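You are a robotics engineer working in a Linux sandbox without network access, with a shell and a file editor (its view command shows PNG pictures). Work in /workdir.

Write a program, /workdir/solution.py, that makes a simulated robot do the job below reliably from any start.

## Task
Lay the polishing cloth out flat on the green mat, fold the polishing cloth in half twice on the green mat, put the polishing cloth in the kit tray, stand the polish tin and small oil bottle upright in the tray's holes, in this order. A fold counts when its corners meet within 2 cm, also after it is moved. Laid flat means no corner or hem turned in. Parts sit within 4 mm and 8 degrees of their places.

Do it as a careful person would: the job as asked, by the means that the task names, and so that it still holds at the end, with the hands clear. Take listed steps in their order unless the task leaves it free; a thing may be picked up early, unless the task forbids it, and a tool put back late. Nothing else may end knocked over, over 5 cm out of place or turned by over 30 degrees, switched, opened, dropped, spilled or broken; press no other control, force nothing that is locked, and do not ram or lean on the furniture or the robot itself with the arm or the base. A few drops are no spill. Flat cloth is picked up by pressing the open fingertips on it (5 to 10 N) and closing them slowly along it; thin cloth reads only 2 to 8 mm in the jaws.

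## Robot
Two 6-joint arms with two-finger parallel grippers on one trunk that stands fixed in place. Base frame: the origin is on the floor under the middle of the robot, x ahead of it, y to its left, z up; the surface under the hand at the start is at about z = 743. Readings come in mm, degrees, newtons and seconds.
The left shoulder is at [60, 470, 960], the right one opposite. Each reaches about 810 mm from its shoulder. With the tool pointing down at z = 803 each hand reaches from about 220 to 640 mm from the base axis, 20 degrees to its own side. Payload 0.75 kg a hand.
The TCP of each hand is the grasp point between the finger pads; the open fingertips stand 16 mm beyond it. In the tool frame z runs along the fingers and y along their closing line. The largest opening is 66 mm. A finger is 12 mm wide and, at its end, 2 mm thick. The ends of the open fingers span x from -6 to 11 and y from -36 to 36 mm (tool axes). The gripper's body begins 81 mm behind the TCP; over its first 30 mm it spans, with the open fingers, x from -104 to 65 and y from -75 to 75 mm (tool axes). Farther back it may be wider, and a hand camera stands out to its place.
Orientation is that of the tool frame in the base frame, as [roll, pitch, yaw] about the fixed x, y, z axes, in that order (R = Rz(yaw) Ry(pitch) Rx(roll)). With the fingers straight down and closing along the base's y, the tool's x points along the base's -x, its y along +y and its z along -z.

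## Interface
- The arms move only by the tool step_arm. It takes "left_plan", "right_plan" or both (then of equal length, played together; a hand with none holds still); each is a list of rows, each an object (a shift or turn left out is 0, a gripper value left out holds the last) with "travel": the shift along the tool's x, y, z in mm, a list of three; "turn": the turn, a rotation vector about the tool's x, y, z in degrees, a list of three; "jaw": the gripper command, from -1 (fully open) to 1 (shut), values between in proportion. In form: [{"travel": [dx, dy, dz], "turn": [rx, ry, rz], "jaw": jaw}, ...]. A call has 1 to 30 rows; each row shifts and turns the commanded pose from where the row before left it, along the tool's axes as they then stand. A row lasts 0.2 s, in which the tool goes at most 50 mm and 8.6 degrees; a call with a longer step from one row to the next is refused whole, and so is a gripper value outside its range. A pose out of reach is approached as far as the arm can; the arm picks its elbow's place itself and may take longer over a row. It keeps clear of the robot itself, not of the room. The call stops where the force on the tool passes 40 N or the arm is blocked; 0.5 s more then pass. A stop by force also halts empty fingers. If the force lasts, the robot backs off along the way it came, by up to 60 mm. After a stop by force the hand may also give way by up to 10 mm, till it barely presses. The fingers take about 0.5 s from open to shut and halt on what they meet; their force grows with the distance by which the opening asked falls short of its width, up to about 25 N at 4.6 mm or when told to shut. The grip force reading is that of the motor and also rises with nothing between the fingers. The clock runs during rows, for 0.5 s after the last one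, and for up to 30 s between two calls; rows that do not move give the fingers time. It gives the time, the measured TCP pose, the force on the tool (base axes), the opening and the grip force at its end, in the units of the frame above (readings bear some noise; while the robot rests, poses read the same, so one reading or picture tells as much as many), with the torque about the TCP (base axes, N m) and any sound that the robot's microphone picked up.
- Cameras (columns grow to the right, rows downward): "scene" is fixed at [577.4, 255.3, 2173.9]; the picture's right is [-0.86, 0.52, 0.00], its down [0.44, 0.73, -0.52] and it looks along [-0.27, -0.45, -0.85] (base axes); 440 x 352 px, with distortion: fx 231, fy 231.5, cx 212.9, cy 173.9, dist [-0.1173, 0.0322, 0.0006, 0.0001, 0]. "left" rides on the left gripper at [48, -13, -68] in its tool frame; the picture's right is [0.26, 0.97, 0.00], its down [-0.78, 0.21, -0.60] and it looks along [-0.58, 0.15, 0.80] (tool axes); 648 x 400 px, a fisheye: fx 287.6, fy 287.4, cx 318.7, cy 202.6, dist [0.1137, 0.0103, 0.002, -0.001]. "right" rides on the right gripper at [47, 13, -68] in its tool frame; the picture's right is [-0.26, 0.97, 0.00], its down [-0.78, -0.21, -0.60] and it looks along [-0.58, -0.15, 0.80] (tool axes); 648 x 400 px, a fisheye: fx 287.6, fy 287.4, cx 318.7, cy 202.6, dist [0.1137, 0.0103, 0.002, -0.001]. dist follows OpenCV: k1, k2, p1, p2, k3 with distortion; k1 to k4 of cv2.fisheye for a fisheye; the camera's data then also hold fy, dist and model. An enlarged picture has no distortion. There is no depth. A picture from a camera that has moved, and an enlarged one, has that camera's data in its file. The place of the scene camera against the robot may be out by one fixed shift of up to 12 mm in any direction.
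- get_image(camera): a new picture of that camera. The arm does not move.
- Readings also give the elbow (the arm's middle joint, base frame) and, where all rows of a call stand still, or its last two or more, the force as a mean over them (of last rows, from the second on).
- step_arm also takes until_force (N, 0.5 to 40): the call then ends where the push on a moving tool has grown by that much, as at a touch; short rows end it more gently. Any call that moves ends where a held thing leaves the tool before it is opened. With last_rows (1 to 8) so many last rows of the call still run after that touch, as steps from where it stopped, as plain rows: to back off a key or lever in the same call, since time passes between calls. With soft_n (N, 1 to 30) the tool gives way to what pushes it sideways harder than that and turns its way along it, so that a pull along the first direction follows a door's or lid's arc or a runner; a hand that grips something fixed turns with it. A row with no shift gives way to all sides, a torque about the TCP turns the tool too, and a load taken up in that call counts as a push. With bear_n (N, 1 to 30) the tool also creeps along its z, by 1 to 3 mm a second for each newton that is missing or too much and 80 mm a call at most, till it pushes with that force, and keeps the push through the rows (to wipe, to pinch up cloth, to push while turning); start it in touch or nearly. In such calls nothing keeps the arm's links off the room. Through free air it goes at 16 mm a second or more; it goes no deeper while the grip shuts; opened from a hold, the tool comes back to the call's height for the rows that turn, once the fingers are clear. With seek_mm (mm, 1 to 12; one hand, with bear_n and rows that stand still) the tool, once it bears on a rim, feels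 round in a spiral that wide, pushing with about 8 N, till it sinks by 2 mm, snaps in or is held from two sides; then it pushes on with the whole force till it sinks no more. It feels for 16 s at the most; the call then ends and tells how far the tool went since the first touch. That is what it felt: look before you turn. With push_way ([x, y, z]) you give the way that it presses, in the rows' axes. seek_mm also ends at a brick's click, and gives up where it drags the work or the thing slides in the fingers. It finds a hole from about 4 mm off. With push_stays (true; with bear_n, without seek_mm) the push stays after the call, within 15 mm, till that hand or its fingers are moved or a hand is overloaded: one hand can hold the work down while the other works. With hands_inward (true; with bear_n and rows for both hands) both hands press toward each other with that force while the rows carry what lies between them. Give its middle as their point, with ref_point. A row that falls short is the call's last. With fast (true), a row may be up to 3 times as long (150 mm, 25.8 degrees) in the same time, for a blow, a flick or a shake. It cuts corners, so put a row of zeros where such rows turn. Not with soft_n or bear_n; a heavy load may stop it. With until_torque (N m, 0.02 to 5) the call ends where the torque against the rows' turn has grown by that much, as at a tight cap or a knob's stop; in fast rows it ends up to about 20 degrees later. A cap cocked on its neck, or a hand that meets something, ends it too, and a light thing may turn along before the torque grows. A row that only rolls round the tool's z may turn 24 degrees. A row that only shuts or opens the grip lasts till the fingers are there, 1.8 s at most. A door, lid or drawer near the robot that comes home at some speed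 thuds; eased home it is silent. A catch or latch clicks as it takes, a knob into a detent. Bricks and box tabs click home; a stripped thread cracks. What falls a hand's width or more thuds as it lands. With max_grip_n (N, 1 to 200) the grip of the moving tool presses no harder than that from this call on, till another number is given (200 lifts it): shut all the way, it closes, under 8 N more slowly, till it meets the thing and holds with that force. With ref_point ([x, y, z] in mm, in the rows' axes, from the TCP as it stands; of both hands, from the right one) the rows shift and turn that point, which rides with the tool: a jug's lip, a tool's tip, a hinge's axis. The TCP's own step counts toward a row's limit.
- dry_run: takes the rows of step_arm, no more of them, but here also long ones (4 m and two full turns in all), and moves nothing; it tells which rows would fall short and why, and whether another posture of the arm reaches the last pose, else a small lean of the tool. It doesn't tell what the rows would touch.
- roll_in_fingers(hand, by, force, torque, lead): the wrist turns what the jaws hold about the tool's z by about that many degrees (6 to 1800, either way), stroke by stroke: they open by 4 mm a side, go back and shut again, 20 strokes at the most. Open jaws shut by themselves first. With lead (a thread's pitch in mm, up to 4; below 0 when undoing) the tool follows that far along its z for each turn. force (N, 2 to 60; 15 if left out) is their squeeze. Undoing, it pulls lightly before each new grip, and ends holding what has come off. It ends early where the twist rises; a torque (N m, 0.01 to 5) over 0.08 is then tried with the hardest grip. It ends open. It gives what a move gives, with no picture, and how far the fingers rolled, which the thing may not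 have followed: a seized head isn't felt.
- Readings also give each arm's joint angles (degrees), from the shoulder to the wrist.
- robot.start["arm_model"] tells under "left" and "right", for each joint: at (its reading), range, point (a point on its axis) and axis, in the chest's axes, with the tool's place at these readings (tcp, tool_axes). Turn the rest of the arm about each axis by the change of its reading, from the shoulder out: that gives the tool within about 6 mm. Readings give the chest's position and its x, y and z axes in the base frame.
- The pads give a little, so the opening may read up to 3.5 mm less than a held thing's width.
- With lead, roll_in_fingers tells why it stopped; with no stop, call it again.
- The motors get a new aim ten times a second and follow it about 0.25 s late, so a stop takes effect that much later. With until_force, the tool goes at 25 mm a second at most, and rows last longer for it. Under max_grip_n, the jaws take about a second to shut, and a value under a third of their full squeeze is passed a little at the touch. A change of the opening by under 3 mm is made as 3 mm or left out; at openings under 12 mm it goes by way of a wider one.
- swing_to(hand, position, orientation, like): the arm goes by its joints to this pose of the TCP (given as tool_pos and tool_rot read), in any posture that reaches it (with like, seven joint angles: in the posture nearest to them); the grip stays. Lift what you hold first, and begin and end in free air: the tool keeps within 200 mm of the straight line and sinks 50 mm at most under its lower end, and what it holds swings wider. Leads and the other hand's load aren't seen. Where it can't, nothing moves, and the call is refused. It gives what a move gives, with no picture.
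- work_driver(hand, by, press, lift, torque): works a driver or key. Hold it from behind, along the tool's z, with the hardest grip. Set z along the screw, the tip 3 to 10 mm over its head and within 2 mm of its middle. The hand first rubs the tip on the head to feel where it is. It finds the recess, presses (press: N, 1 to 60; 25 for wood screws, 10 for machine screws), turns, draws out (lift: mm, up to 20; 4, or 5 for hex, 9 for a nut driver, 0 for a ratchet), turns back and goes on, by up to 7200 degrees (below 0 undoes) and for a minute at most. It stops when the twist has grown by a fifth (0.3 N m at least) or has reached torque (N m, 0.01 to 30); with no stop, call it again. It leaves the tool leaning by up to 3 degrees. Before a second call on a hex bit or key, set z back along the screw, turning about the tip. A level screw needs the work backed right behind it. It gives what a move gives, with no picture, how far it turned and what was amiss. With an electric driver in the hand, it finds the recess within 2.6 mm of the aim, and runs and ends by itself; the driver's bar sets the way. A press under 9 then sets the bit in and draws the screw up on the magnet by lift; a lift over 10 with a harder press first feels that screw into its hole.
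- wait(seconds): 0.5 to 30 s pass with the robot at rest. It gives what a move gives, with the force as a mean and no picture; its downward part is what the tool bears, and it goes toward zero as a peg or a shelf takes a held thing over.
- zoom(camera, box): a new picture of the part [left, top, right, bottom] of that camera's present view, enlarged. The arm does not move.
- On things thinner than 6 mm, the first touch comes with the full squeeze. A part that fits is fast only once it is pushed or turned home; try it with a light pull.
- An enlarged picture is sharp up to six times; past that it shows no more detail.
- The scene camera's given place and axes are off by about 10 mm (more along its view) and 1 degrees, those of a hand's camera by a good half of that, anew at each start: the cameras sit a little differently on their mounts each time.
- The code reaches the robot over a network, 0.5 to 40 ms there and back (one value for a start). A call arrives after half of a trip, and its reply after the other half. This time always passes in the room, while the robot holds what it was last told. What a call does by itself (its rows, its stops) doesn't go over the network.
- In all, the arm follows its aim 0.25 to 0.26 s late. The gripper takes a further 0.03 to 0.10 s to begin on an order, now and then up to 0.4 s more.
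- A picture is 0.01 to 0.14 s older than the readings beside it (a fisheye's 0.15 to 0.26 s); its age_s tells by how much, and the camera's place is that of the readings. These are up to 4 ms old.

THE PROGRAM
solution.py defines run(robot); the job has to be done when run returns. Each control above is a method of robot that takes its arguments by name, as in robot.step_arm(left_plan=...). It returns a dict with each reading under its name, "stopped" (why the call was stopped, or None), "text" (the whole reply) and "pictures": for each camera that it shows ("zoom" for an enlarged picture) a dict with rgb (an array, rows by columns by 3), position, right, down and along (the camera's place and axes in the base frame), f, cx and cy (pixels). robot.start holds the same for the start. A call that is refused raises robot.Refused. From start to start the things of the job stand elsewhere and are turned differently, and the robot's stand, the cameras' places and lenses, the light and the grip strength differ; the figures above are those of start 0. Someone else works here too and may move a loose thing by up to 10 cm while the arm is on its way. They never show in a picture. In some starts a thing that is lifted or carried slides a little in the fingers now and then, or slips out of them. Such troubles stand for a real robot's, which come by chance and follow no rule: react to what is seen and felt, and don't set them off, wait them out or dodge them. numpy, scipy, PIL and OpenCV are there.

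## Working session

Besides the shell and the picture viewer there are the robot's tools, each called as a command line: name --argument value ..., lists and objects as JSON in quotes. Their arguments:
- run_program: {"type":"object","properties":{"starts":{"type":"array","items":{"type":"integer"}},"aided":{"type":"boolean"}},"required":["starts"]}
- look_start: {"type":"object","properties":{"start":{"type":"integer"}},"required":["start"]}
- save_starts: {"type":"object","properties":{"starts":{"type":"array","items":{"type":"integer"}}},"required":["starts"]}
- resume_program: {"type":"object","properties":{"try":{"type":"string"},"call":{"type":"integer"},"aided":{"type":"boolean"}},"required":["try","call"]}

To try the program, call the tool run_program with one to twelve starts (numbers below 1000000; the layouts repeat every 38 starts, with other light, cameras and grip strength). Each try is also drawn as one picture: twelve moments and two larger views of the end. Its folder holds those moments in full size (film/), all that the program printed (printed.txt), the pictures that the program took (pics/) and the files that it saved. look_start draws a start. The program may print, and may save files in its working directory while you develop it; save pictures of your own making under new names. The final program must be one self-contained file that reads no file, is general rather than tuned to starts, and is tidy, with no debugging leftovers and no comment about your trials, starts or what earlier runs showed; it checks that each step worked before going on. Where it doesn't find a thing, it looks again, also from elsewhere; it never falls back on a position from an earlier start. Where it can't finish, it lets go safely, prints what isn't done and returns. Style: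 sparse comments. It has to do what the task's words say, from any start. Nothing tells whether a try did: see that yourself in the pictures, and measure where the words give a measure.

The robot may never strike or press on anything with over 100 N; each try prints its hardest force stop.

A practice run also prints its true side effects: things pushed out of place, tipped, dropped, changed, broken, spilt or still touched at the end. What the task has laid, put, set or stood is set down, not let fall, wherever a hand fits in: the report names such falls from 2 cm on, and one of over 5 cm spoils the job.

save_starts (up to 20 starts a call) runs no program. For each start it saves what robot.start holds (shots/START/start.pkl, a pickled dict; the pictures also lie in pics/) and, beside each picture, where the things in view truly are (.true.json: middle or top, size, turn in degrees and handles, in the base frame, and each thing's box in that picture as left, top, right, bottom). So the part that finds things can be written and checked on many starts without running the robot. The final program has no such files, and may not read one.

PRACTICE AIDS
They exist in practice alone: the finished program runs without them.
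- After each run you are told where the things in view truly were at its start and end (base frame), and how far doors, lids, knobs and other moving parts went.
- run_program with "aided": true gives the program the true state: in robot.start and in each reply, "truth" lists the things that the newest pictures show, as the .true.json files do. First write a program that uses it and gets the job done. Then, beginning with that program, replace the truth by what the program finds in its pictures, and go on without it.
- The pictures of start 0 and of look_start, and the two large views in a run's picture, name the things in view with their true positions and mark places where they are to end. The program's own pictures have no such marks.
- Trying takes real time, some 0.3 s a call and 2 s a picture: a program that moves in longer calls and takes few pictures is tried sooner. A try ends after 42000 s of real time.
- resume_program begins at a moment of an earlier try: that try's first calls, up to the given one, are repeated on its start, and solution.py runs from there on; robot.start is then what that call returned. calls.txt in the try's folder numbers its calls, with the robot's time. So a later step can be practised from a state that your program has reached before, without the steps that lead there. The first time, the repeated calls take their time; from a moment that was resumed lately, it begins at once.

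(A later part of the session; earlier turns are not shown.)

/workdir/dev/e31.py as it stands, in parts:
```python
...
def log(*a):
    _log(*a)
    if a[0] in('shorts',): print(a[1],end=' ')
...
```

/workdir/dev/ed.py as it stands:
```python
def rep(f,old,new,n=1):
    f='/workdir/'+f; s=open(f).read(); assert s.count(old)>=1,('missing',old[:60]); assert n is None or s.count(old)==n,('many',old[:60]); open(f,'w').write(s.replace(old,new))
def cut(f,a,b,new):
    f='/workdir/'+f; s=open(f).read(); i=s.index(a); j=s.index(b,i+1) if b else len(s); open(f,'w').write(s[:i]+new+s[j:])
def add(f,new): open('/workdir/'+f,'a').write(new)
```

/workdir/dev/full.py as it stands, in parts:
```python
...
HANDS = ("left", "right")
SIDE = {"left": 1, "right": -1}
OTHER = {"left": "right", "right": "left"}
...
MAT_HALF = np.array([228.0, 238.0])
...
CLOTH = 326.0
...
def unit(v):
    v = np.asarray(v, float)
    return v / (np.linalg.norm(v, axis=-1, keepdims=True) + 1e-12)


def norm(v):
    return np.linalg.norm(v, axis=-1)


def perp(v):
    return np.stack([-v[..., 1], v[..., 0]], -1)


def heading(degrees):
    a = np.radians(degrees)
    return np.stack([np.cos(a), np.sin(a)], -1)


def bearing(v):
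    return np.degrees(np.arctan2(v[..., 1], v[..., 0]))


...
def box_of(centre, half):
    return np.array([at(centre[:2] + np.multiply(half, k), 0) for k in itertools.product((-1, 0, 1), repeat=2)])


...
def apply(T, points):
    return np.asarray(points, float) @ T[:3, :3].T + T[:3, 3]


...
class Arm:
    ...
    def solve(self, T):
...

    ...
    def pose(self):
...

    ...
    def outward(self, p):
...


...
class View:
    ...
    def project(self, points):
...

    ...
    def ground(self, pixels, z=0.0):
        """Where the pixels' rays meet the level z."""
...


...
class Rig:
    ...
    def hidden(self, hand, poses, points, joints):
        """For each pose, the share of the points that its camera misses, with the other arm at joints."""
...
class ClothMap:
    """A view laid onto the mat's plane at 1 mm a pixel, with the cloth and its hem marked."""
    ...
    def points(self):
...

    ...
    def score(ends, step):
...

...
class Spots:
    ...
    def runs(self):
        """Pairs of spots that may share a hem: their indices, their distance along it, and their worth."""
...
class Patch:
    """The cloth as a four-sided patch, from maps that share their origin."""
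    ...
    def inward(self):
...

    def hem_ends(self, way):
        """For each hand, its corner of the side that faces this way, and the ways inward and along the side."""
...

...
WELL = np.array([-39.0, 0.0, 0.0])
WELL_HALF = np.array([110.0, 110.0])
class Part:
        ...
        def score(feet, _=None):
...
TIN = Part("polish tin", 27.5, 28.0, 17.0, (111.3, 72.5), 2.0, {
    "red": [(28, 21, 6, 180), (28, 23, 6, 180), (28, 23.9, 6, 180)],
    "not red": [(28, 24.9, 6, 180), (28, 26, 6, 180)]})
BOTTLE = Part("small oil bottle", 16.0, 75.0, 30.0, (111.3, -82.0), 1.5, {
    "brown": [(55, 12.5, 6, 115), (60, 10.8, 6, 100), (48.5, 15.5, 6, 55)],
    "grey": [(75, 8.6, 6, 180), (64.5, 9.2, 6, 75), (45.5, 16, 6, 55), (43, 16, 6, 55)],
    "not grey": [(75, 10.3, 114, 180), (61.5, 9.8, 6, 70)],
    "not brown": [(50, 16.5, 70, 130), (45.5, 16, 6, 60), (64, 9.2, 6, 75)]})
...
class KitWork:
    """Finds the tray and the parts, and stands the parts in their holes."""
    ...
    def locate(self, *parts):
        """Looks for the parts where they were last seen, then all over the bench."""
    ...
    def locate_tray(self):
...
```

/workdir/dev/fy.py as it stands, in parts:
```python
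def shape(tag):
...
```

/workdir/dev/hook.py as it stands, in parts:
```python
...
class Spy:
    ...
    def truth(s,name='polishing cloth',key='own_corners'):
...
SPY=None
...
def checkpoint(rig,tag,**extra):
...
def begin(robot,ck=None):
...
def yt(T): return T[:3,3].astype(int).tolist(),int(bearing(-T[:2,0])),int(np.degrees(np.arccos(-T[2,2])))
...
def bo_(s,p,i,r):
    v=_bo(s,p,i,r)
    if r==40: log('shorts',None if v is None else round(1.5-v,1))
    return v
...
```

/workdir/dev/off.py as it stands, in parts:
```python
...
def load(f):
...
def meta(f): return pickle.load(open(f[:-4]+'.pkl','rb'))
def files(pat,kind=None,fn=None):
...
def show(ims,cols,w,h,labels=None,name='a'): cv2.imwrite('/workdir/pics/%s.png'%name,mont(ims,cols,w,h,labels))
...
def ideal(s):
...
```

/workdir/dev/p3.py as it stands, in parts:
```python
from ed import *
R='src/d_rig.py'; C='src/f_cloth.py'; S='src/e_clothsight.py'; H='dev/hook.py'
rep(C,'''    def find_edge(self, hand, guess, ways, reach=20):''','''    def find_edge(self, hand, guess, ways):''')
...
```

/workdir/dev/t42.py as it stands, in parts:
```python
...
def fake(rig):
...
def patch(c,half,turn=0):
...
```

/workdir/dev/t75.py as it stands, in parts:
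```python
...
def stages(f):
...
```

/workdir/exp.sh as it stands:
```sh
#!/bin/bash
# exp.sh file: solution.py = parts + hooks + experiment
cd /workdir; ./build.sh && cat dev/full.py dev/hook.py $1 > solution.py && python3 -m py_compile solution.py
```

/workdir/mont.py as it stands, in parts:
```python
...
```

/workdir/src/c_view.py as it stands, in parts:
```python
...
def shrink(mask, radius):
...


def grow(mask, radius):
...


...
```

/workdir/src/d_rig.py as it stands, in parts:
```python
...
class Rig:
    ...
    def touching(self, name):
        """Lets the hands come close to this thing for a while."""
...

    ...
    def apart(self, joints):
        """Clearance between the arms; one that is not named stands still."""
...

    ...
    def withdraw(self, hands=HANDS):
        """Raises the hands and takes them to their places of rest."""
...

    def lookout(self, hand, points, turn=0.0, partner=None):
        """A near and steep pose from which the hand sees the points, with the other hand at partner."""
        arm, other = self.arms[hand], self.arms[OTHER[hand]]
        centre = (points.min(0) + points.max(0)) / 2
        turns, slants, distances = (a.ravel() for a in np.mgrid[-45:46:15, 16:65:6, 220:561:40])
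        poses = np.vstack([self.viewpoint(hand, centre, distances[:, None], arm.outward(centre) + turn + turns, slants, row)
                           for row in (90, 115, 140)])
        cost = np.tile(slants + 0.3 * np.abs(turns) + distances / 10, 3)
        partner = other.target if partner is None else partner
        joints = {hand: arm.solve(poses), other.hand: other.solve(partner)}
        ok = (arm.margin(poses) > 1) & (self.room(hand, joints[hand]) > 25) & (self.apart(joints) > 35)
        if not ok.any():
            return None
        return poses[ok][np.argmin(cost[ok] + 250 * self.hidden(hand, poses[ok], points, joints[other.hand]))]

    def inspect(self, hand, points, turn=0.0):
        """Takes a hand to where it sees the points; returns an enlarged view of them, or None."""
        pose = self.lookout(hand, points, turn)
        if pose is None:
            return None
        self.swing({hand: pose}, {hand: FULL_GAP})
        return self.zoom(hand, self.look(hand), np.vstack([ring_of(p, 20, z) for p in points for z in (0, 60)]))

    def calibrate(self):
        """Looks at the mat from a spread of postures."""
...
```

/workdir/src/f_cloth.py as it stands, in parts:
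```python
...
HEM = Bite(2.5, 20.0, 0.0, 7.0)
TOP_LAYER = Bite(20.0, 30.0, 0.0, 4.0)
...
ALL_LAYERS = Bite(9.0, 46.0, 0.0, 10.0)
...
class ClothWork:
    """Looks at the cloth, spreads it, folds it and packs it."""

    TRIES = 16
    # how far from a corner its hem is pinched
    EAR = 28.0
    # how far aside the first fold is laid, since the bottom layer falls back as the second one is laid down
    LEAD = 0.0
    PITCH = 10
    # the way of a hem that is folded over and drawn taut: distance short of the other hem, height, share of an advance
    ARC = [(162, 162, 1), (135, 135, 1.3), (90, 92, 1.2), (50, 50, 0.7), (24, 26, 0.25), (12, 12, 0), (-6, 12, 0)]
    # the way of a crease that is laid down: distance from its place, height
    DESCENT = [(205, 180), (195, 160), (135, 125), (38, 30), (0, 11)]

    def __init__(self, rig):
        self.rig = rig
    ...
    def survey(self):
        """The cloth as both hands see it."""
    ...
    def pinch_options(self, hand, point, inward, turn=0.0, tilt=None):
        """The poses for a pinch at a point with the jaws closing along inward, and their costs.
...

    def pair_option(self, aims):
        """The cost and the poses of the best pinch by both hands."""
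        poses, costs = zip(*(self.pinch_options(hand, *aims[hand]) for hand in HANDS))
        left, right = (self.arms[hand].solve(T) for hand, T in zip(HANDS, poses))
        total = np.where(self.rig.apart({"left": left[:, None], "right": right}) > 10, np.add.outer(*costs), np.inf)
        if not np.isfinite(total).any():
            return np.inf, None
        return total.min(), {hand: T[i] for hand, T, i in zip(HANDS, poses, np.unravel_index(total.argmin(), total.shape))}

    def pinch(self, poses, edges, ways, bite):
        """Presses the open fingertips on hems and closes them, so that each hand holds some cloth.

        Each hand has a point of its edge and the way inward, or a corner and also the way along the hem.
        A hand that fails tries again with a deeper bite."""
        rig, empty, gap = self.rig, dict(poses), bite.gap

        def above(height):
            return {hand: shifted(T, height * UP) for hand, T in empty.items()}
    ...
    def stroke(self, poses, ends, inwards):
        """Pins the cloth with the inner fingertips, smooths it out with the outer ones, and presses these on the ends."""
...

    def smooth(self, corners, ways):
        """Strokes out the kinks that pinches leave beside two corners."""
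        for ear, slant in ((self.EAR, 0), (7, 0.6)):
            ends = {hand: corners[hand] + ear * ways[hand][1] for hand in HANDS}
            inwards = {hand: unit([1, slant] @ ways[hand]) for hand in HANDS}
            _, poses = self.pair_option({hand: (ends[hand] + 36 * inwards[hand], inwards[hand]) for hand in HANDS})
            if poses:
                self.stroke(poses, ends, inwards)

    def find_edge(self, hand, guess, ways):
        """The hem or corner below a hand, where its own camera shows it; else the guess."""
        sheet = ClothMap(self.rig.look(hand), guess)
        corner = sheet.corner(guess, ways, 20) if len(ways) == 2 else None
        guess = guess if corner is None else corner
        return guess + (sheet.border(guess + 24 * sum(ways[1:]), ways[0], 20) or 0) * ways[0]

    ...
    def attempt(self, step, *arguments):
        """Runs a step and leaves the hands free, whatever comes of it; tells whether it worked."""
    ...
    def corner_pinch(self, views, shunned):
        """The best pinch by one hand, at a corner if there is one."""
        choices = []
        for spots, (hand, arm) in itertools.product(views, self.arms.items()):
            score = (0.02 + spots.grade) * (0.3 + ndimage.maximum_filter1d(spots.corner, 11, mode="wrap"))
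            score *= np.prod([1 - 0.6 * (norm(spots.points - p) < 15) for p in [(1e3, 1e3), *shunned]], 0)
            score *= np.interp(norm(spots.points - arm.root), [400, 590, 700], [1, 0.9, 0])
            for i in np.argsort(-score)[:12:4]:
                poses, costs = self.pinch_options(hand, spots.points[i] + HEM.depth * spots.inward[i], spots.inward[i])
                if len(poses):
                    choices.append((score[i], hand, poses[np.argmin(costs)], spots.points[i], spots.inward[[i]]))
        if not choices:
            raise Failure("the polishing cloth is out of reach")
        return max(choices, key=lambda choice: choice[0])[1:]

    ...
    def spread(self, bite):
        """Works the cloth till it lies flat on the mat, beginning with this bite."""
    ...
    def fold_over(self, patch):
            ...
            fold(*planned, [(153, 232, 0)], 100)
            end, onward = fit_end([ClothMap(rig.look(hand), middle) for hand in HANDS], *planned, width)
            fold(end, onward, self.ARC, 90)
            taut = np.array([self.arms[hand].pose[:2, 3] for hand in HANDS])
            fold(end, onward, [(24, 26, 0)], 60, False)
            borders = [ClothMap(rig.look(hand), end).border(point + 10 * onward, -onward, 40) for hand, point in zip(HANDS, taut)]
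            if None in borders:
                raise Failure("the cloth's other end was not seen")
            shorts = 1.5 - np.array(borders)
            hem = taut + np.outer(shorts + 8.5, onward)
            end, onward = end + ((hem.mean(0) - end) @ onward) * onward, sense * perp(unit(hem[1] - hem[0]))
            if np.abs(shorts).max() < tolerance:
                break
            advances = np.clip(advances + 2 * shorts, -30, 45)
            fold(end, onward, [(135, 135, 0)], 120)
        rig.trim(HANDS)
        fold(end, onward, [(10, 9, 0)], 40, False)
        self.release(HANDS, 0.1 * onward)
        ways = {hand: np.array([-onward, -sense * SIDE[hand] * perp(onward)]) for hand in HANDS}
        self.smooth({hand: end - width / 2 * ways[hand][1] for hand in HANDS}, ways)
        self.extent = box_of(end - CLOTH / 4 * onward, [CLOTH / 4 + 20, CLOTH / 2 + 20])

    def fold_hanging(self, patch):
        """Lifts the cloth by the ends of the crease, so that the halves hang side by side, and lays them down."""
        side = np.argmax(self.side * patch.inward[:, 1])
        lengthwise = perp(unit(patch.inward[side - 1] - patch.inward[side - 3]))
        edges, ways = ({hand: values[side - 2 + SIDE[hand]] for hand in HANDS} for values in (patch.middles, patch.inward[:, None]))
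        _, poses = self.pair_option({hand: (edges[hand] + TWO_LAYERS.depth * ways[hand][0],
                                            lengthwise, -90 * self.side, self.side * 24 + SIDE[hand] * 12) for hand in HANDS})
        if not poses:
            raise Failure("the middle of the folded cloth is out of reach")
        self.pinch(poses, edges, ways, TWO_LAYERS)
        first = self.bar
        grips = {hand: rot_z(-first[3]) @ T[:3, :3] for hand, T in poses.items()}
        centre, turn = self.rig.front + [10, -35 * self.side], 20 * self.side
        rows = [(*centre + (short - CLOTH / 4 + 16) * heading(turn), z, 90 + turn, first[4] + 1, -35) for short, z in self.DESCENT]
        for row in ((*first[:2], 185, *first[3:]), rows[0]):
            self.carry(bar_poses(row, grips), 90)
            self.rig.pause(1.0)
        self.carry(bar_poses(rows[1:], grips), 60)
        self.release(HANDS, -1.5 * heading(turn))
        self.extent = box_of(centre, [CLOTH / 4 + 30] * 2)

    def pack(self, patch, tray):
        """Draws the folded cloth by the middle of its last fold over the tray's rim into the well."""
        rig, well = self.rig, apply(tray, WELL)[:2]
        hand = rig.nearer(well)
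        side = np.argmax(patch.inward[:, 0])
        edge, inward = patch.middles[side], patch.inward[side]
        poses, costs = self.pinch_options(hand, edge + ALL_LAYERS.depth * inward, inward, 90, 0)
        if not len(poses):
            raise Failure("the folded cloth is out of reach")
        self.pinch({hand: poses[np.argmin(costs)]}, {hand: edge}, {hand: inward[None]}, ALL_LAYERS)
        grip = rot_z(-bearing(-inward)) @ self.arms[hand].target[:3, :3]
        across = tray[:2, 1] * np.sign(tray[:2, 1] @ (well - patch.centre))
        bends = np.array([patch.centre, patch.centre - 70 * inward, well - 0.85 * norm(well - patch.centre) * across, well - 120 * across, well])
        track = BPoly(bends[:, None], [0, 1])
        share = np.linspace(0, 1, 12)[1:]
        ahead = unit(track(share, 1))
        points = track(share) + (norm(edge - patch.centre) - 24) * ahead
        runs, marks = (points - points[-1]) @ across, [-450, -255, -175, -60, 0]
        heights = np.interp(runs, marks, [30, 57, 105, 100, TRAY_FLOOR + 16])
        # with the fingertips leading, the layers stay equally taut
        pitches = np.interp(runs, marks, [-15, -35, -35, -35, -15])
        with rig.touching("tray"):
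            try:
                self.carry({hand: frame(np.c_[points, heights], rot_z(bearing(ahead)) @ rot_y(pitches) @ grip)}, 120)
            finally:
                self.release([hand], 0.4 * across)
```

```bash
cd /workdir/dev && cat > t91.py <<'E'
# rectified corner of packets, with true corners
from off import *
from t75 import stages
def cases(pat,kinds=('packet','packed')):
    for f in sorted(glob.glob('/workdir/runs/%s/log.txt'%pat)):
        run=f.split('/')[-2]; F=files(run,'zoom'); num=lambda g:int(os.path.basename(g)[:4]); last=0
        for k,n,C in stages(f):
            if k in kinds: yield run,k,int(n),C,[g for g in F if max(last,int(n)-22)<num(g)<=int(n)+(5 if k=='packed' else 0)]
            if k!='hang': last=int(n)
def rect(v,c,half=40,s=4,z=4):
    g=np.moveaxis(np.mgrid[half:-half:-1/s,half:-half:-1/s],0,-1)+c[:2]
    return cv2.remap(v.rgb[...,::-1],v.project(np.dstack([g,np.full(g.shape[:2],z)])).astype(np.float32),None,cv2.INTER_LINEAR)
if __name__=='__main__':
    ims=[];lab=[]
    for run,k,n,C,G in cases(sys.argv[1],sys.argv[2].split(',')):
        V=[load(g) for g in G if 'peek' in meta(g)['stack']]; c=C.mean(0)
        V=[v for v in V if unit(v.pose[:3,3]-c)[2]>.8]
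        for v in V[:1]:
            im=rect(v,c)
            for p in v.ground(v.project(C),4): u=(c[:2]+40-p[:2])*4; cv2.circle(im,(int(u[1]),int(u[0])),3,(255,0,255),-1)
            ims.append(im); lab.append('%s/%d %d'%(run[9:],n,norm(C[:,None]-C).max()))
    show(ims,6,260,260,lab)
E
python3 t91.py '095*' packet,packed
```

```text
(no output)
```

View /workdir/pics/a.png

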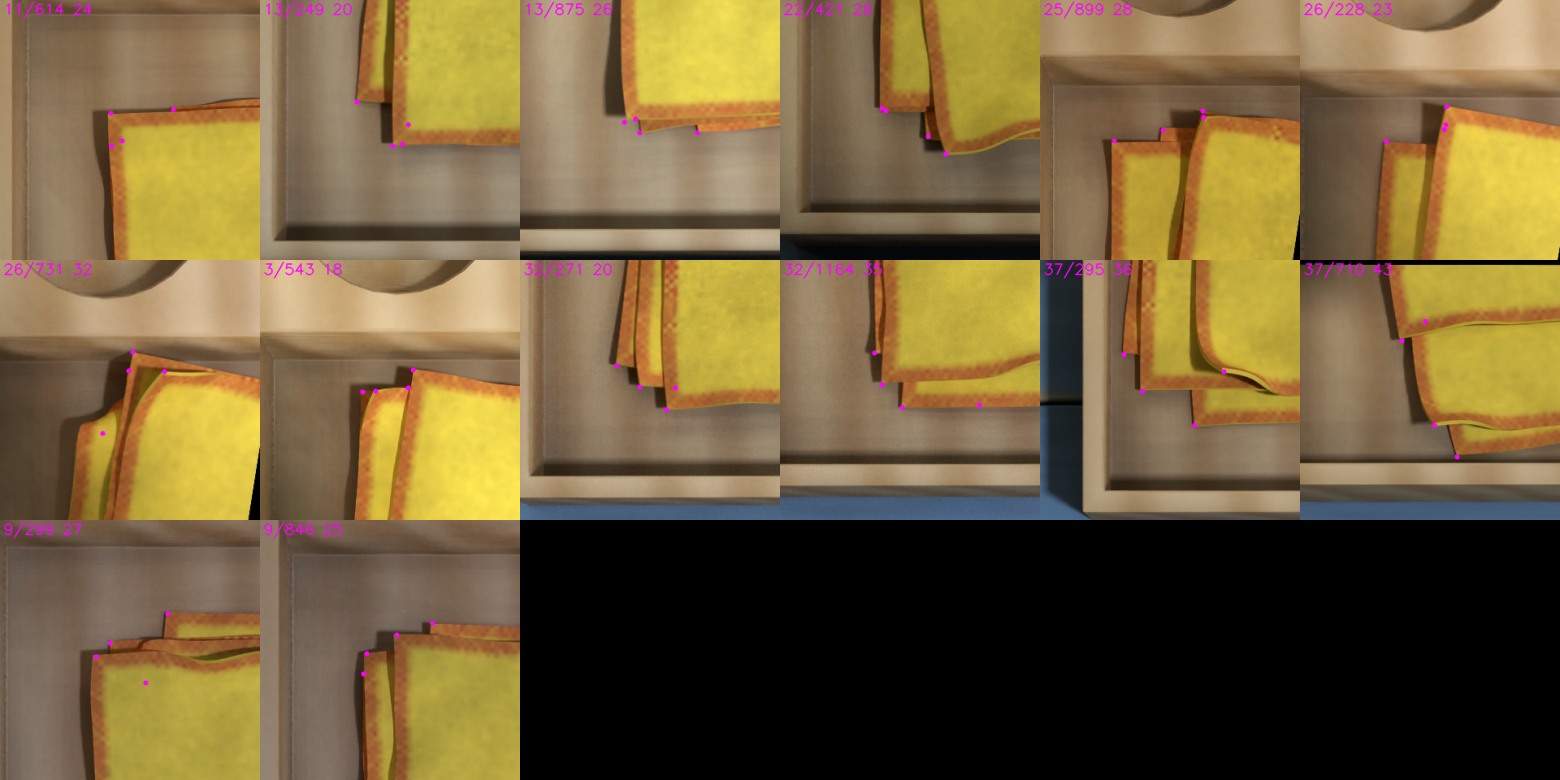

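```bash
cd /workdir/dev && cat > t92.py <<'E'
# cache of strips and packets: Patch and truth
from t91 import *
out=[]
for run,k,n,C,G in cases(sys.argv[1]+'*',('strip','packet')):
    G=[g for g in G if 'survey' in meta(g)['stack']][-2:]
    if len(G)<2: print('skip',run,k,n); continue
    V=[load(g) for g in G]; c=truth(V[0],key='centre'); out.append((run,k,n,C,G,c))
pickle.dump(out,open('/tmp/cases_%s.pkl'%sys.argv[1],'wb')); print(len(out))
E
python3 t92.py 086; python3 t92.py 095
cat > t93.py <<'E'
from t91 import *
def field(s):
    labels,_=ndimage.label(shrink(s.cloth&(s.hem<.5),1)); return grow(labels==np.argmax(np.bincount(labels[labels>0])),1)
def patches(runs,kind):
    for r in runs.split(','):
        for run,k,n,C,G,c in pickle.load(open('/tmp/cases_%s.pkl'%r,'rb')):
            if k==kind: yield run[:4]+run[9:]+'/%d'%n,C,Patch([ClothMap(load(g),c) for g in G])
if __name__=='__main__':
  ims=[];lab=[]
  for name,C,P in itertools.islice(patches(sys.argv[1],sys.argv[2]),*eval(sys.argv[3])):
    ks=sorted({np.argmin(norm(P.corners-c[:2])) for c in C})
    for k in ks:
        for s in P.sheets:
            c=P.corners[k]+12*(P.inward[k]+P.inward[k-1]); im=rect(s.view,c,30,4,2); F=field(s); pts=np.argwhere(F&~shrink(F,1))+s.origin
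            for p in pts: u=(c+30-p)*4; cv2.circle(im,(int(u[1]),int(u[0])),1,(255,0,0),-1)
            for p in s.view.ground(s.view.project(C),2): u=(c[:2]+30-p[:2])*4; cv2.circle(im,(int(u[1]),int(u[0])),3,(255,0,255),-1)
            ims.append(im); lab.append(name)
  show(ims,8,190,190,lab)
E
python3 t93.py 095 strip 0,28,2; sed -n '/^class View/,/^def /p' ../src/c_view.py | head -50; grep -n "^def grow" -A12 ../src/*.py | cut -d- -f3-
```

```text
skip 086_start11 packet 189
skip 086_start13 packet 227
skip 086_start13 packet 842
44
skip 095_start11 packet 597
skip 095_start13 packet 233
skip 095_start13 packet 859
48
class View:
    """A picture with its camera's pose and its colours as logs of green over red and blue."""

    def __init__(self, picture, pose, cast=None):
        self.rgb = np.asarray(picture["rgb"])
        self.lens = Lens(picture)
        self.pose = pose
        logs = np.log(blur(self.rgb, 0.9) + 3)
        self.light = logs[..., 1]
        chroma = self.light[..., None] - logs[..., ::2]
        sample = chroma[::3, ::3][self.light[::3, ::3] > 3.6] - MAT_CHROMA
        if cast is None:
            green = sample[(np.abs(sample.sum(1)) < 0.24) & (np.abs(sample[:, 0] - sample[:, 1]) < 0.8)]
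            cast = np.median(green, 0) if len(green) > 300 else np.zeros(2)
        self.cast = cast
        for radius in (0.12, 0.08):
            near = sample[norm(sample - self.cast) < radius]
            if len(near) > 1000:
                self.cast = np.median(near, 0)
        chroma = chroma - self.cast.astype(np.float32)
        self.over_red, self.over_blue = chroma[..., 0], chroma[..., 1]
        self.mat = (norm(chroma - MAT_CHROMA) < 0.17) & (self.light > 3.3)

    def project(self, points):
        return self.lens.pixels(apply(np.linalg.inv(self.pose), points))

    def sample(self, layer, points):
        index = np.moveaxis(self.project(points)[..., ::-1], -1, 0)
        return ndimage.map_coordinates(layer, index, order=1, mode="nearest")

    def ground(self, pixels, z=0.0):
        """Where the pixels' rays meet the level z."""
        d = self.lens.rays(pixels) @ self.pose[:3, :3].T
        return self.pose[:3, 3] + d * ((z - self.pose[2, 3]) / np.minimum(d[..., 2], -1e-3))[..., None]


def grid_points(view):
../src/c_view.py:20:def grow(mask, radius):
    return cv2.dilate(mask.astype(np.uint8), disc(radius)) > 0


def blur(image, sigma):
    return cv2.GaussianBlur(image.astype(np.float32), (0, 0), sigma)


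class Lens:
    def __init__(self, picture):
        self.size = np.array(picture["rgb"].shape[1::-1])
        self.focal = np.array([picture["f"], picture.get("fy", picture["f"])])
        self.centre = np.array([picture["cx"], picture["cy"]]) - 0.5
```

View /workdir/pics/a.png

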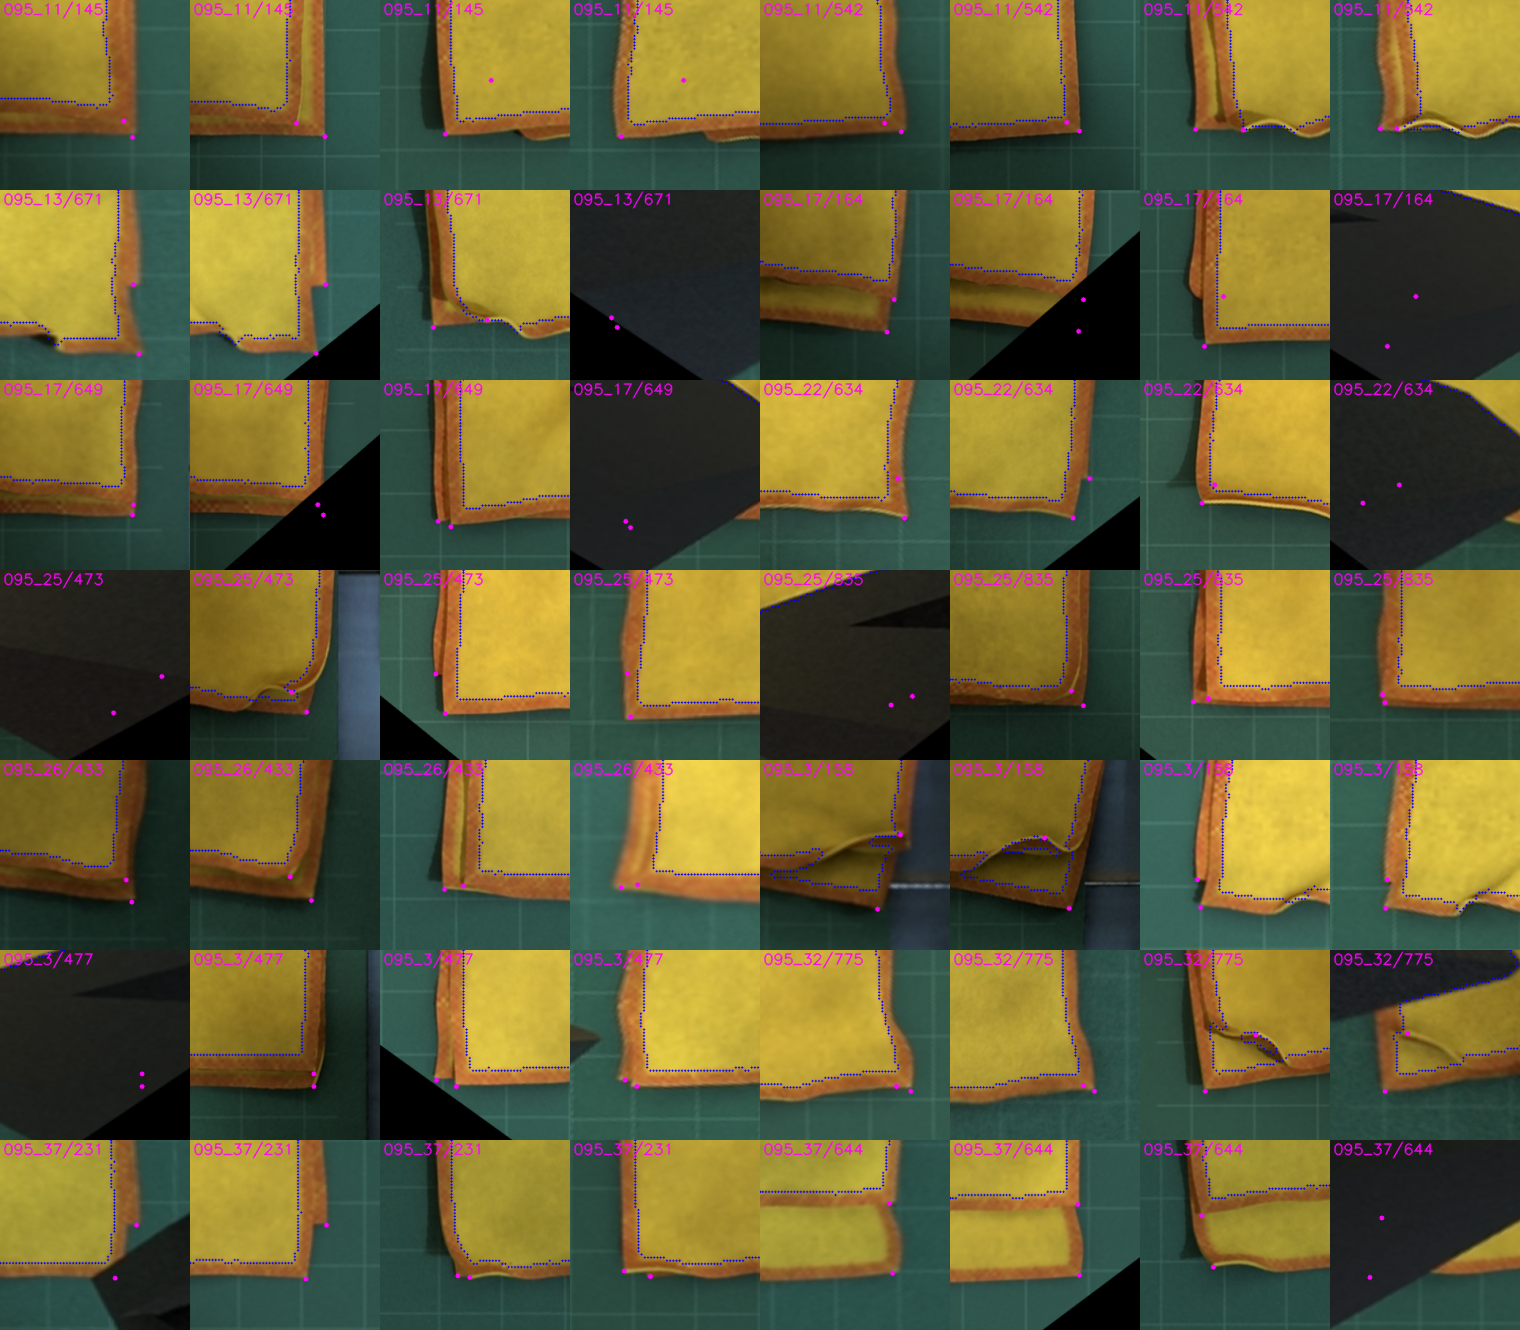

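```bash
cd /workdir/dev && python3 - <<'E'
from ed import *
F='src/f_cloth.py'
cut(F,'    def pair_option(self, aims):','    def pinch(self','''    def best_option(self, aims):
        """The cost and the poses of the best pinch by one hand or both; no poses if there is none."""
        poses, costs = zip(*(self.pinch_options(hand, *aim) for hand, aim in aims.items()))
        total = sum(np.ix_(*costs))
        if len(aims) == 2:
            picks = np.ix_(*(range(len(T)) for T in poses))
            total[self.rig.apart({hand: self.arms[hand].solve(T)[i] for hand, T, i in zip(aims, poses, picks)}) <= 10] = np.inf
        if not np.isfinite(total).any():
            return np.inf, None
        return total.min(), {hand: T[i] for hand, T, i in zip(aims, poses, np.unravel_index(total.argmin(), total.shape))}

''')
rep(F,'pair_option','best_option',None)
cut(F,'    def smooth(self','    def find_edge','''    def smooth(self, corners, ways):
        """Strokes out the kinks that pinches leave beside corners."""
        for ear, slant in ((self.EAR, 0), (7, 0.6)):
            ends = {hand: corners[hand] + ear * ways[hand][1] for hand in corners}
            inwards = {hand: unit([1, slant] @ ways[hand]) for hand in corners}
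            _, poses = self.best_option({hand: (ends[hand] + 36 * inwards[hand], inwards[hand]) for hand in corners})
            if poses:
                self.stroke(poses, ends, inwards)

''')
rep(F,'''        ways = {hand: np.array([-onward, -sense * SIDE[hand] * perp(onward)]) for hand in HANDS}
        self.smooth({hand: end - width / 2 * ways[hand][1] for hand in HANDS}, ways)
        self.extent = box_of(end - CLOTH / 4 * onward,''','''        self.extent = box_of(end - (CLOTH / 4 - 5) * onward,''')
rep(F,'shorts = 1.5 - np','shorts = 3.5 - np'); rep(F,'shorts + 8.5','shorts + 6.5'); rep(F,'LEAD = 0.0','LEAD = 3.0')
rep(F,'''        edges, ways = ({hand: values[side - 2 + SIDE[hand]] for hand in HANDS} for values in (patch.middles, patch.inward[:, None]))
''','''        edges, ways = ({hand: values[side - 2 + SIDE[hand]] for hand in HANDS}
                       for values in (patch.middles - self.LEAD * patch.inward[side], patch.inward[:, None]))
''')
rep(F,'''        poses, costs = self.pinch_options(hand, edge + ALL_LAYERS.depth * inward, inward, 90, 0)
        if not len(poses):''','''        _, poses = self.best_option({hand: (edge + ALL_LAYERS.depth * inward, inward, 90, 0)})
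        if not poses:''')
rep(F,'self.pinch({hand: poses[np.argmin(costs)]}, {hand: edge}','self.pinch(poses, {hand: edge}')
rep(F,'''                poses, costs = self.pinch_options(hand, spots.points[i] + HEM.depth * spots.inward[i], spots.inward[i])
                if len(poses):
                    choices.append((score[i], hand, poses[np.argmin(costs)], spots''','''                _, poses = self.best_option({hand: (spots.points[i] + HEM.depth * spots.inward[i], spots.inward[i])})
                if poses:
                    choices.append((score[i], hand, poses[hand], spots''')
R='src/d_rig.py'
rep(R,'def lookout(self, hand, points, turn=0.0, partner=None):','def lookout(self, hand, points, slant=0.0, partner=None):')
rep(R,'"""A near and steep pose from which the hand sees the points, with','"""A near pose from which the hand sees the points at about this slant, with')
rep(R,'arm.outward(centre) + turn + turns','arm.outward(centre) + turns'); rep(R,'np.tile(slants + 0.3','np.tile(np.abs(slants - slant) + 0.3')
rep(R,'def inspect(self, hand, points, turn=0.0)','def inspect(self, hand, points, slant=0.0)'); rep(R,'self.lookout(hand, points, turn)','self.lookout(hand, points, slant)')
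rep('dev/hook.py','round(1.5-v,1)','round(3.5-v,1)')
E
cat > e32.py <<'E'
def mis(strip=False):
    C=SPY.truth(); d=np.sort(norm(C[:,None]-C),1); return d[:,1].max() if strip else d.max()
def looks(rig,h,pts):
    rig.withdraw([OTHER[h]]); return [rig.inspect(h,pts,s) for s in (48,0)]
def iron(W,P,h,way):
    k=np.argmax(P.corners@way[0]); w=P.inward[[k,k-1]]; w=w[np.argsort(w@way[1])]
    W.rig.withdraw([OTHER[h]]); W.attempt(W.smooth,{h:P.corners[k]},{h:w})
@guarded
def run(robot):
    global SNAP
    SNAP=False
    rig=begin(robot); rig.calibrate(); K=KitWork(rig); K.locate(TIN,BOTTLE); K.locate_tray(); W=ClothWork(rig); W.TRIES=10; bite=HEM
    r=int(robot.start['left_tool_pos'][0]*10)
    for cycle in range(3):
      if SPY.n>900: break
      try:
        W.EAR=28; P=W.spread(bite); checkpoint(rig,'flat',P=P); bite=HEM
        W.PITCH=[10,35][(r+cycle)%2]; W.EAR=[28,42][(r+cycle)//2%2]; log('variant',W.PITCH,W.EAR)
        if not W.attempt(W.fold_over,P): continue
        P=W.survey(); log('CHECKPOINT','raw'); bite=TOP_LAYER
        for again in (1,0):
            way=heading(180 if P.hemmed[np.argmax(P.inward[:,0])]>P.hemmed[np.argmin(P.inward[:,0])] else 0)
            W.attempt(W.smooth,*P.hem_ends(way)); P=W.survey()
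            for h,c in P.hem_ends(way)[0].items(): looks(rig,h,box_of(c,[35,35]))
            checkpoint(rig,'strip',P=P)
            if not 13<mis(True)<35: break
        if mis(True)>20 or not W.attempt(W.fold_hanging,P): continue
        P=W.survey(); m=W.side; h=HANDS[int(m<0)]; looks(rig,h,W.extent); checkpoint(rig,'packet',P=P,tray=K.tray)
        if mis()>40: continue
        W.EAR=28; iron(W,P,h,[heading(65*m),heading(0)]); P=W.survey(); looks(rig,h,W.extent)
        K.locate_tray(); checkpoint(rig,'packet',P=P,tray=K.tray)
        if mis()<27 and W.attempt(W.pack,P,K.tray):
            well=apply(K.tray,WELL)
            for again in (1,0):
                P=Patch([ClothMap(looks(rig,'right',box_of(well,WELL_HALF))[1],well)]); checkpoint(rig,'packed',P=P,tray=K.tray)
                if again:
                    with rig.touching('tray'): iron(W,P,'right',[np.array([-m,1]),heading(90)])
            if SPY.n>700 or cycle==2: break
            W.attempt(W.unpack,P,K.tray); bite=HEM
      except Failure as e: log('FAILURE',e)
    rig.withdraw()
E
cd .. && ./exp.sh dev/e32.py && cat dev/t54.py | head -30
```

```text
# dry test of lay-out, folds and pack: t54.py dx,turn ...
from t42 import *
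for s in eval(os.environ.get("S","7,10,1,26,21,2,3,0,25,18")):
    o=[]
    for spec in sys.argv[1:]:
        dx,turn=eval(spec)
        rig=ideal(s); W=ClothWork(fake(rig)); r=[]; _p,_r,_s=W.pinch,W.release,rig.steer; rig.pause=lambda s:None
        W.pinch=lambda P,*a,**k:(r.append('T'+','.join('%d/%d'%(yt(T)[0],np.degrees(np.arcsin(-T[2,0])).round()) for T in P.values())),_p(P,*a,**k))[1]
        def steer(ways):
            out=_s(ways); e=[int(norm(vec_rot(np.reshape(ways[h],(-1,4,4))[-1,:3,:3].T@out[h][-1,:3,:3]))) for h in out]
            if max(e)>8: r.append(','.join(map(str,e)))
            return out
        rig.steer=steer; _st=W.stroke; W.stroke=lambda *a:(r.append('s'),_st(*a))
        W.find_edge=lambda h,g,*w:g; rig.look=lambda *a,**k:None; full.ClothMap=lambda *a:None; full.fit_end=lambda S,m,o,w:(m,o)
        try:
            for w in (0,180): W.smooth(*patch(W.place+[dx,0],[163,163],turn).hem_ends(heading(w)))
            r.append('ok' if W.fold_over(patch(W.place+[dx,0],[163,163],turn)) else 'NO'); rig.withdraw()
            r.append('ok' if W.fold_hanging(patch(W.extent.mean(0)[:2]+[dx,0],[80,165],turn)) else 'NO'); rig.withdraw()
            r.append('ok' if W.pack(patch(W.extent.mean(0)[:2]+[dx,0],[85,81],turn+20*W.side),frame([-40,-385,0])) else 'NO'); rig.withdraw()
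        except Failure as e: r.append(str(e)[:12])
        o.append(' '.join(map(str,r)))
    print('%2d'%s,rig.mat[:2].astype(int),(W.place+rig.mat[:2]).astype(int),'\n             '.join(o))
```

```bash
cd /workdir/dev && cat > t94.py <<'E'
from t42 import *
for s in (7,10,1,26,21,2,3,0,25,18):
    rig=ideal(s); W=ClothWork(fake(rig)); m=W.side; o=[]
    mid=np.clip(rig.front+[5,-42*m],[110,175]-MAT_HALF,MAT_HALF-[110,175]); pk=rig.front+[10,-35*m]; h0=HANDS[int(m<0)]
    for h,pts in [(h,box_of(mid+[-95,SIDE[h]*163],[35,35])) for h in HANDS]+[(h0,box_of(pk,[111,111])),('right',box_of((-79,-385),WELL_HALF))]:
        d=[]
        for sl in (48,0):
            T=rig.lookout(h,pts,sl); e=(T@rig.arms[h].eye)[:3,3]-pts.mean(0); d.append(unit(e))
            o.append('%d/%d/%d/%.1f'%(np.degrees(np.arccos(unit(e)[2])),bearing(e),norm(e),rig.hidden(h,T[None],pts,rig.arms[OTHER[h]].goal)[0]))
        o.append('<%d |'%np.degrees(np.arccos(d[0]@d[1])))
    P=patch(pk,[83,81],20*m); k=np.argmax(P.corners@heading(65*m)); w=P.inward[[k,k-1]]; w=w[np.argsort(w[:,0])]
    W.stroke=lambda p,*a:o.append(str(yt(list(p.values())[0])))
    W.smooth({h0:P.corners[k]},{h0:w}); P=patch(np.array([-79,-385.]),[83,81],0); k=np.argmax(P.corners@[-m,1]); w=P.inward[[k,k-1]]; w=w[np.argsort(w[:,1])]
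    with rig.touching('tray'): W.smooth({'right':P.corners[k]},{'right':w})
    print(s,*o)
E
python3 t94.py 2>&1 | tail -12
```

```text
7 46/128/220/0.0 16/128/220/0.0 <30 | 46/-136/220/0.0 16/-136/220/0.0 <30 | 52/126/220/0.1 28/126/260/0.1 <24 | 46/-131/260/0.1 16/-176/380/0.0 <36 | (-69, 12) (-38, 12) (0, 6) (30, 1)
10 46/128/220/0.0 16/128/220/0.0 <30 | 46/-136/220/0.0 16/-136/220/0.0 <30 | 52/126/220/0.1 28/126/260/0.1 <24 | 52/-120/260/0.1 16/179/380/0.0 <45 | (-69, 12) (-38, 12) (0, 6) (30, 1)
1 46/136/220/0.0 16/136/220/0.0 <30 | 46/-128/220/0.0 16/-128/220/0.0 <30 | 52/-126/220/0.1 28/-126/260/0.1 <24 | 46/-131/220/0.1 16/-146/380/0.0 <30 | (69, 12) (38, 12) (0, 1) (-30, 1)
26 46/139/220/0.0 16/139/220/0.0 <30 | 46/-126/220/0.0 16/-126/220/0.0 <30 | 52/-126/220/0.1 28/-126/260/0.1 <24 | 46/-139/260/0.1 16/-139/300/0.1 <30 | (69, 12) (38, 12) (0, 1) (-30, 1)
21 46/128/220/0.0 16/128/220/0.0 <30 | 46/-136/220/0.0 16/-136/220/0.0 <30 | 52/126/220/0.1 28/126/260/0.1 <24 | 46/-146/260/0.1 16/-176/379/0.0 <32 | (-69, 12) (-38, 12) (0, 1) (30, 1)
2 46/136/220/0.0 16/136/220/0.0 <30 | 46/-128/220/0.0 16/-128/220/0.0 <30 | 52/-126/220/0.1 28/-126/260/0.1 <24 | 46/-144/260/0.1 16/-159/420/0.0 <30 | (69, 12) (38, 12) (0, 1) (-30, 1)
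3 46/139/220/0.0 16/139/220/0.0 <30 | 46/-126/220/0.0 16/-126/220/0.0 <30 | 52/-126/220/0.1 28/-126/260/0.1 <24 | 46/-144/260/0.1 16/-144/380/0.0 <30 | (69, 12) (38, 12) (0, 1) (-30, 1)
0 46/128/220/0.0 16/128/220/0.0 <30 | 46/-136/220/0.0 16/-136/220/0.0 <30 | 52/126/220/0.1 28/126/260/0.1 <24 | 52/-139/340/0.0 16/-169/380/0.0 <38 | (-69, 12) (-38, 12) (0, 1) (30, 1)
25 46/136/220/0.0 16/136/220/0.0 <30 | 46/-128/220/0.0 16/-128/220/0.0 <30 | 52/-126/220/0.1 28/-126/260/0.1 <24 | 46/175/300/0.0 16/-169/380/0.0 <30 | (69, 12) (38, 12) (0, 1) (-30, 1)
18 46/128/220/0.0 16/128/220/0.0 <30 | 46/-136/220/0.0 16/-136/220/0.0 <30 | 52/126/220/0.1 28/126/260/0.1 <24 | 46/-177/300/0.0 16/-177/380/0.0 <30 | (-69, 12) (-38, 12) (0, 1) (30, 1)
```

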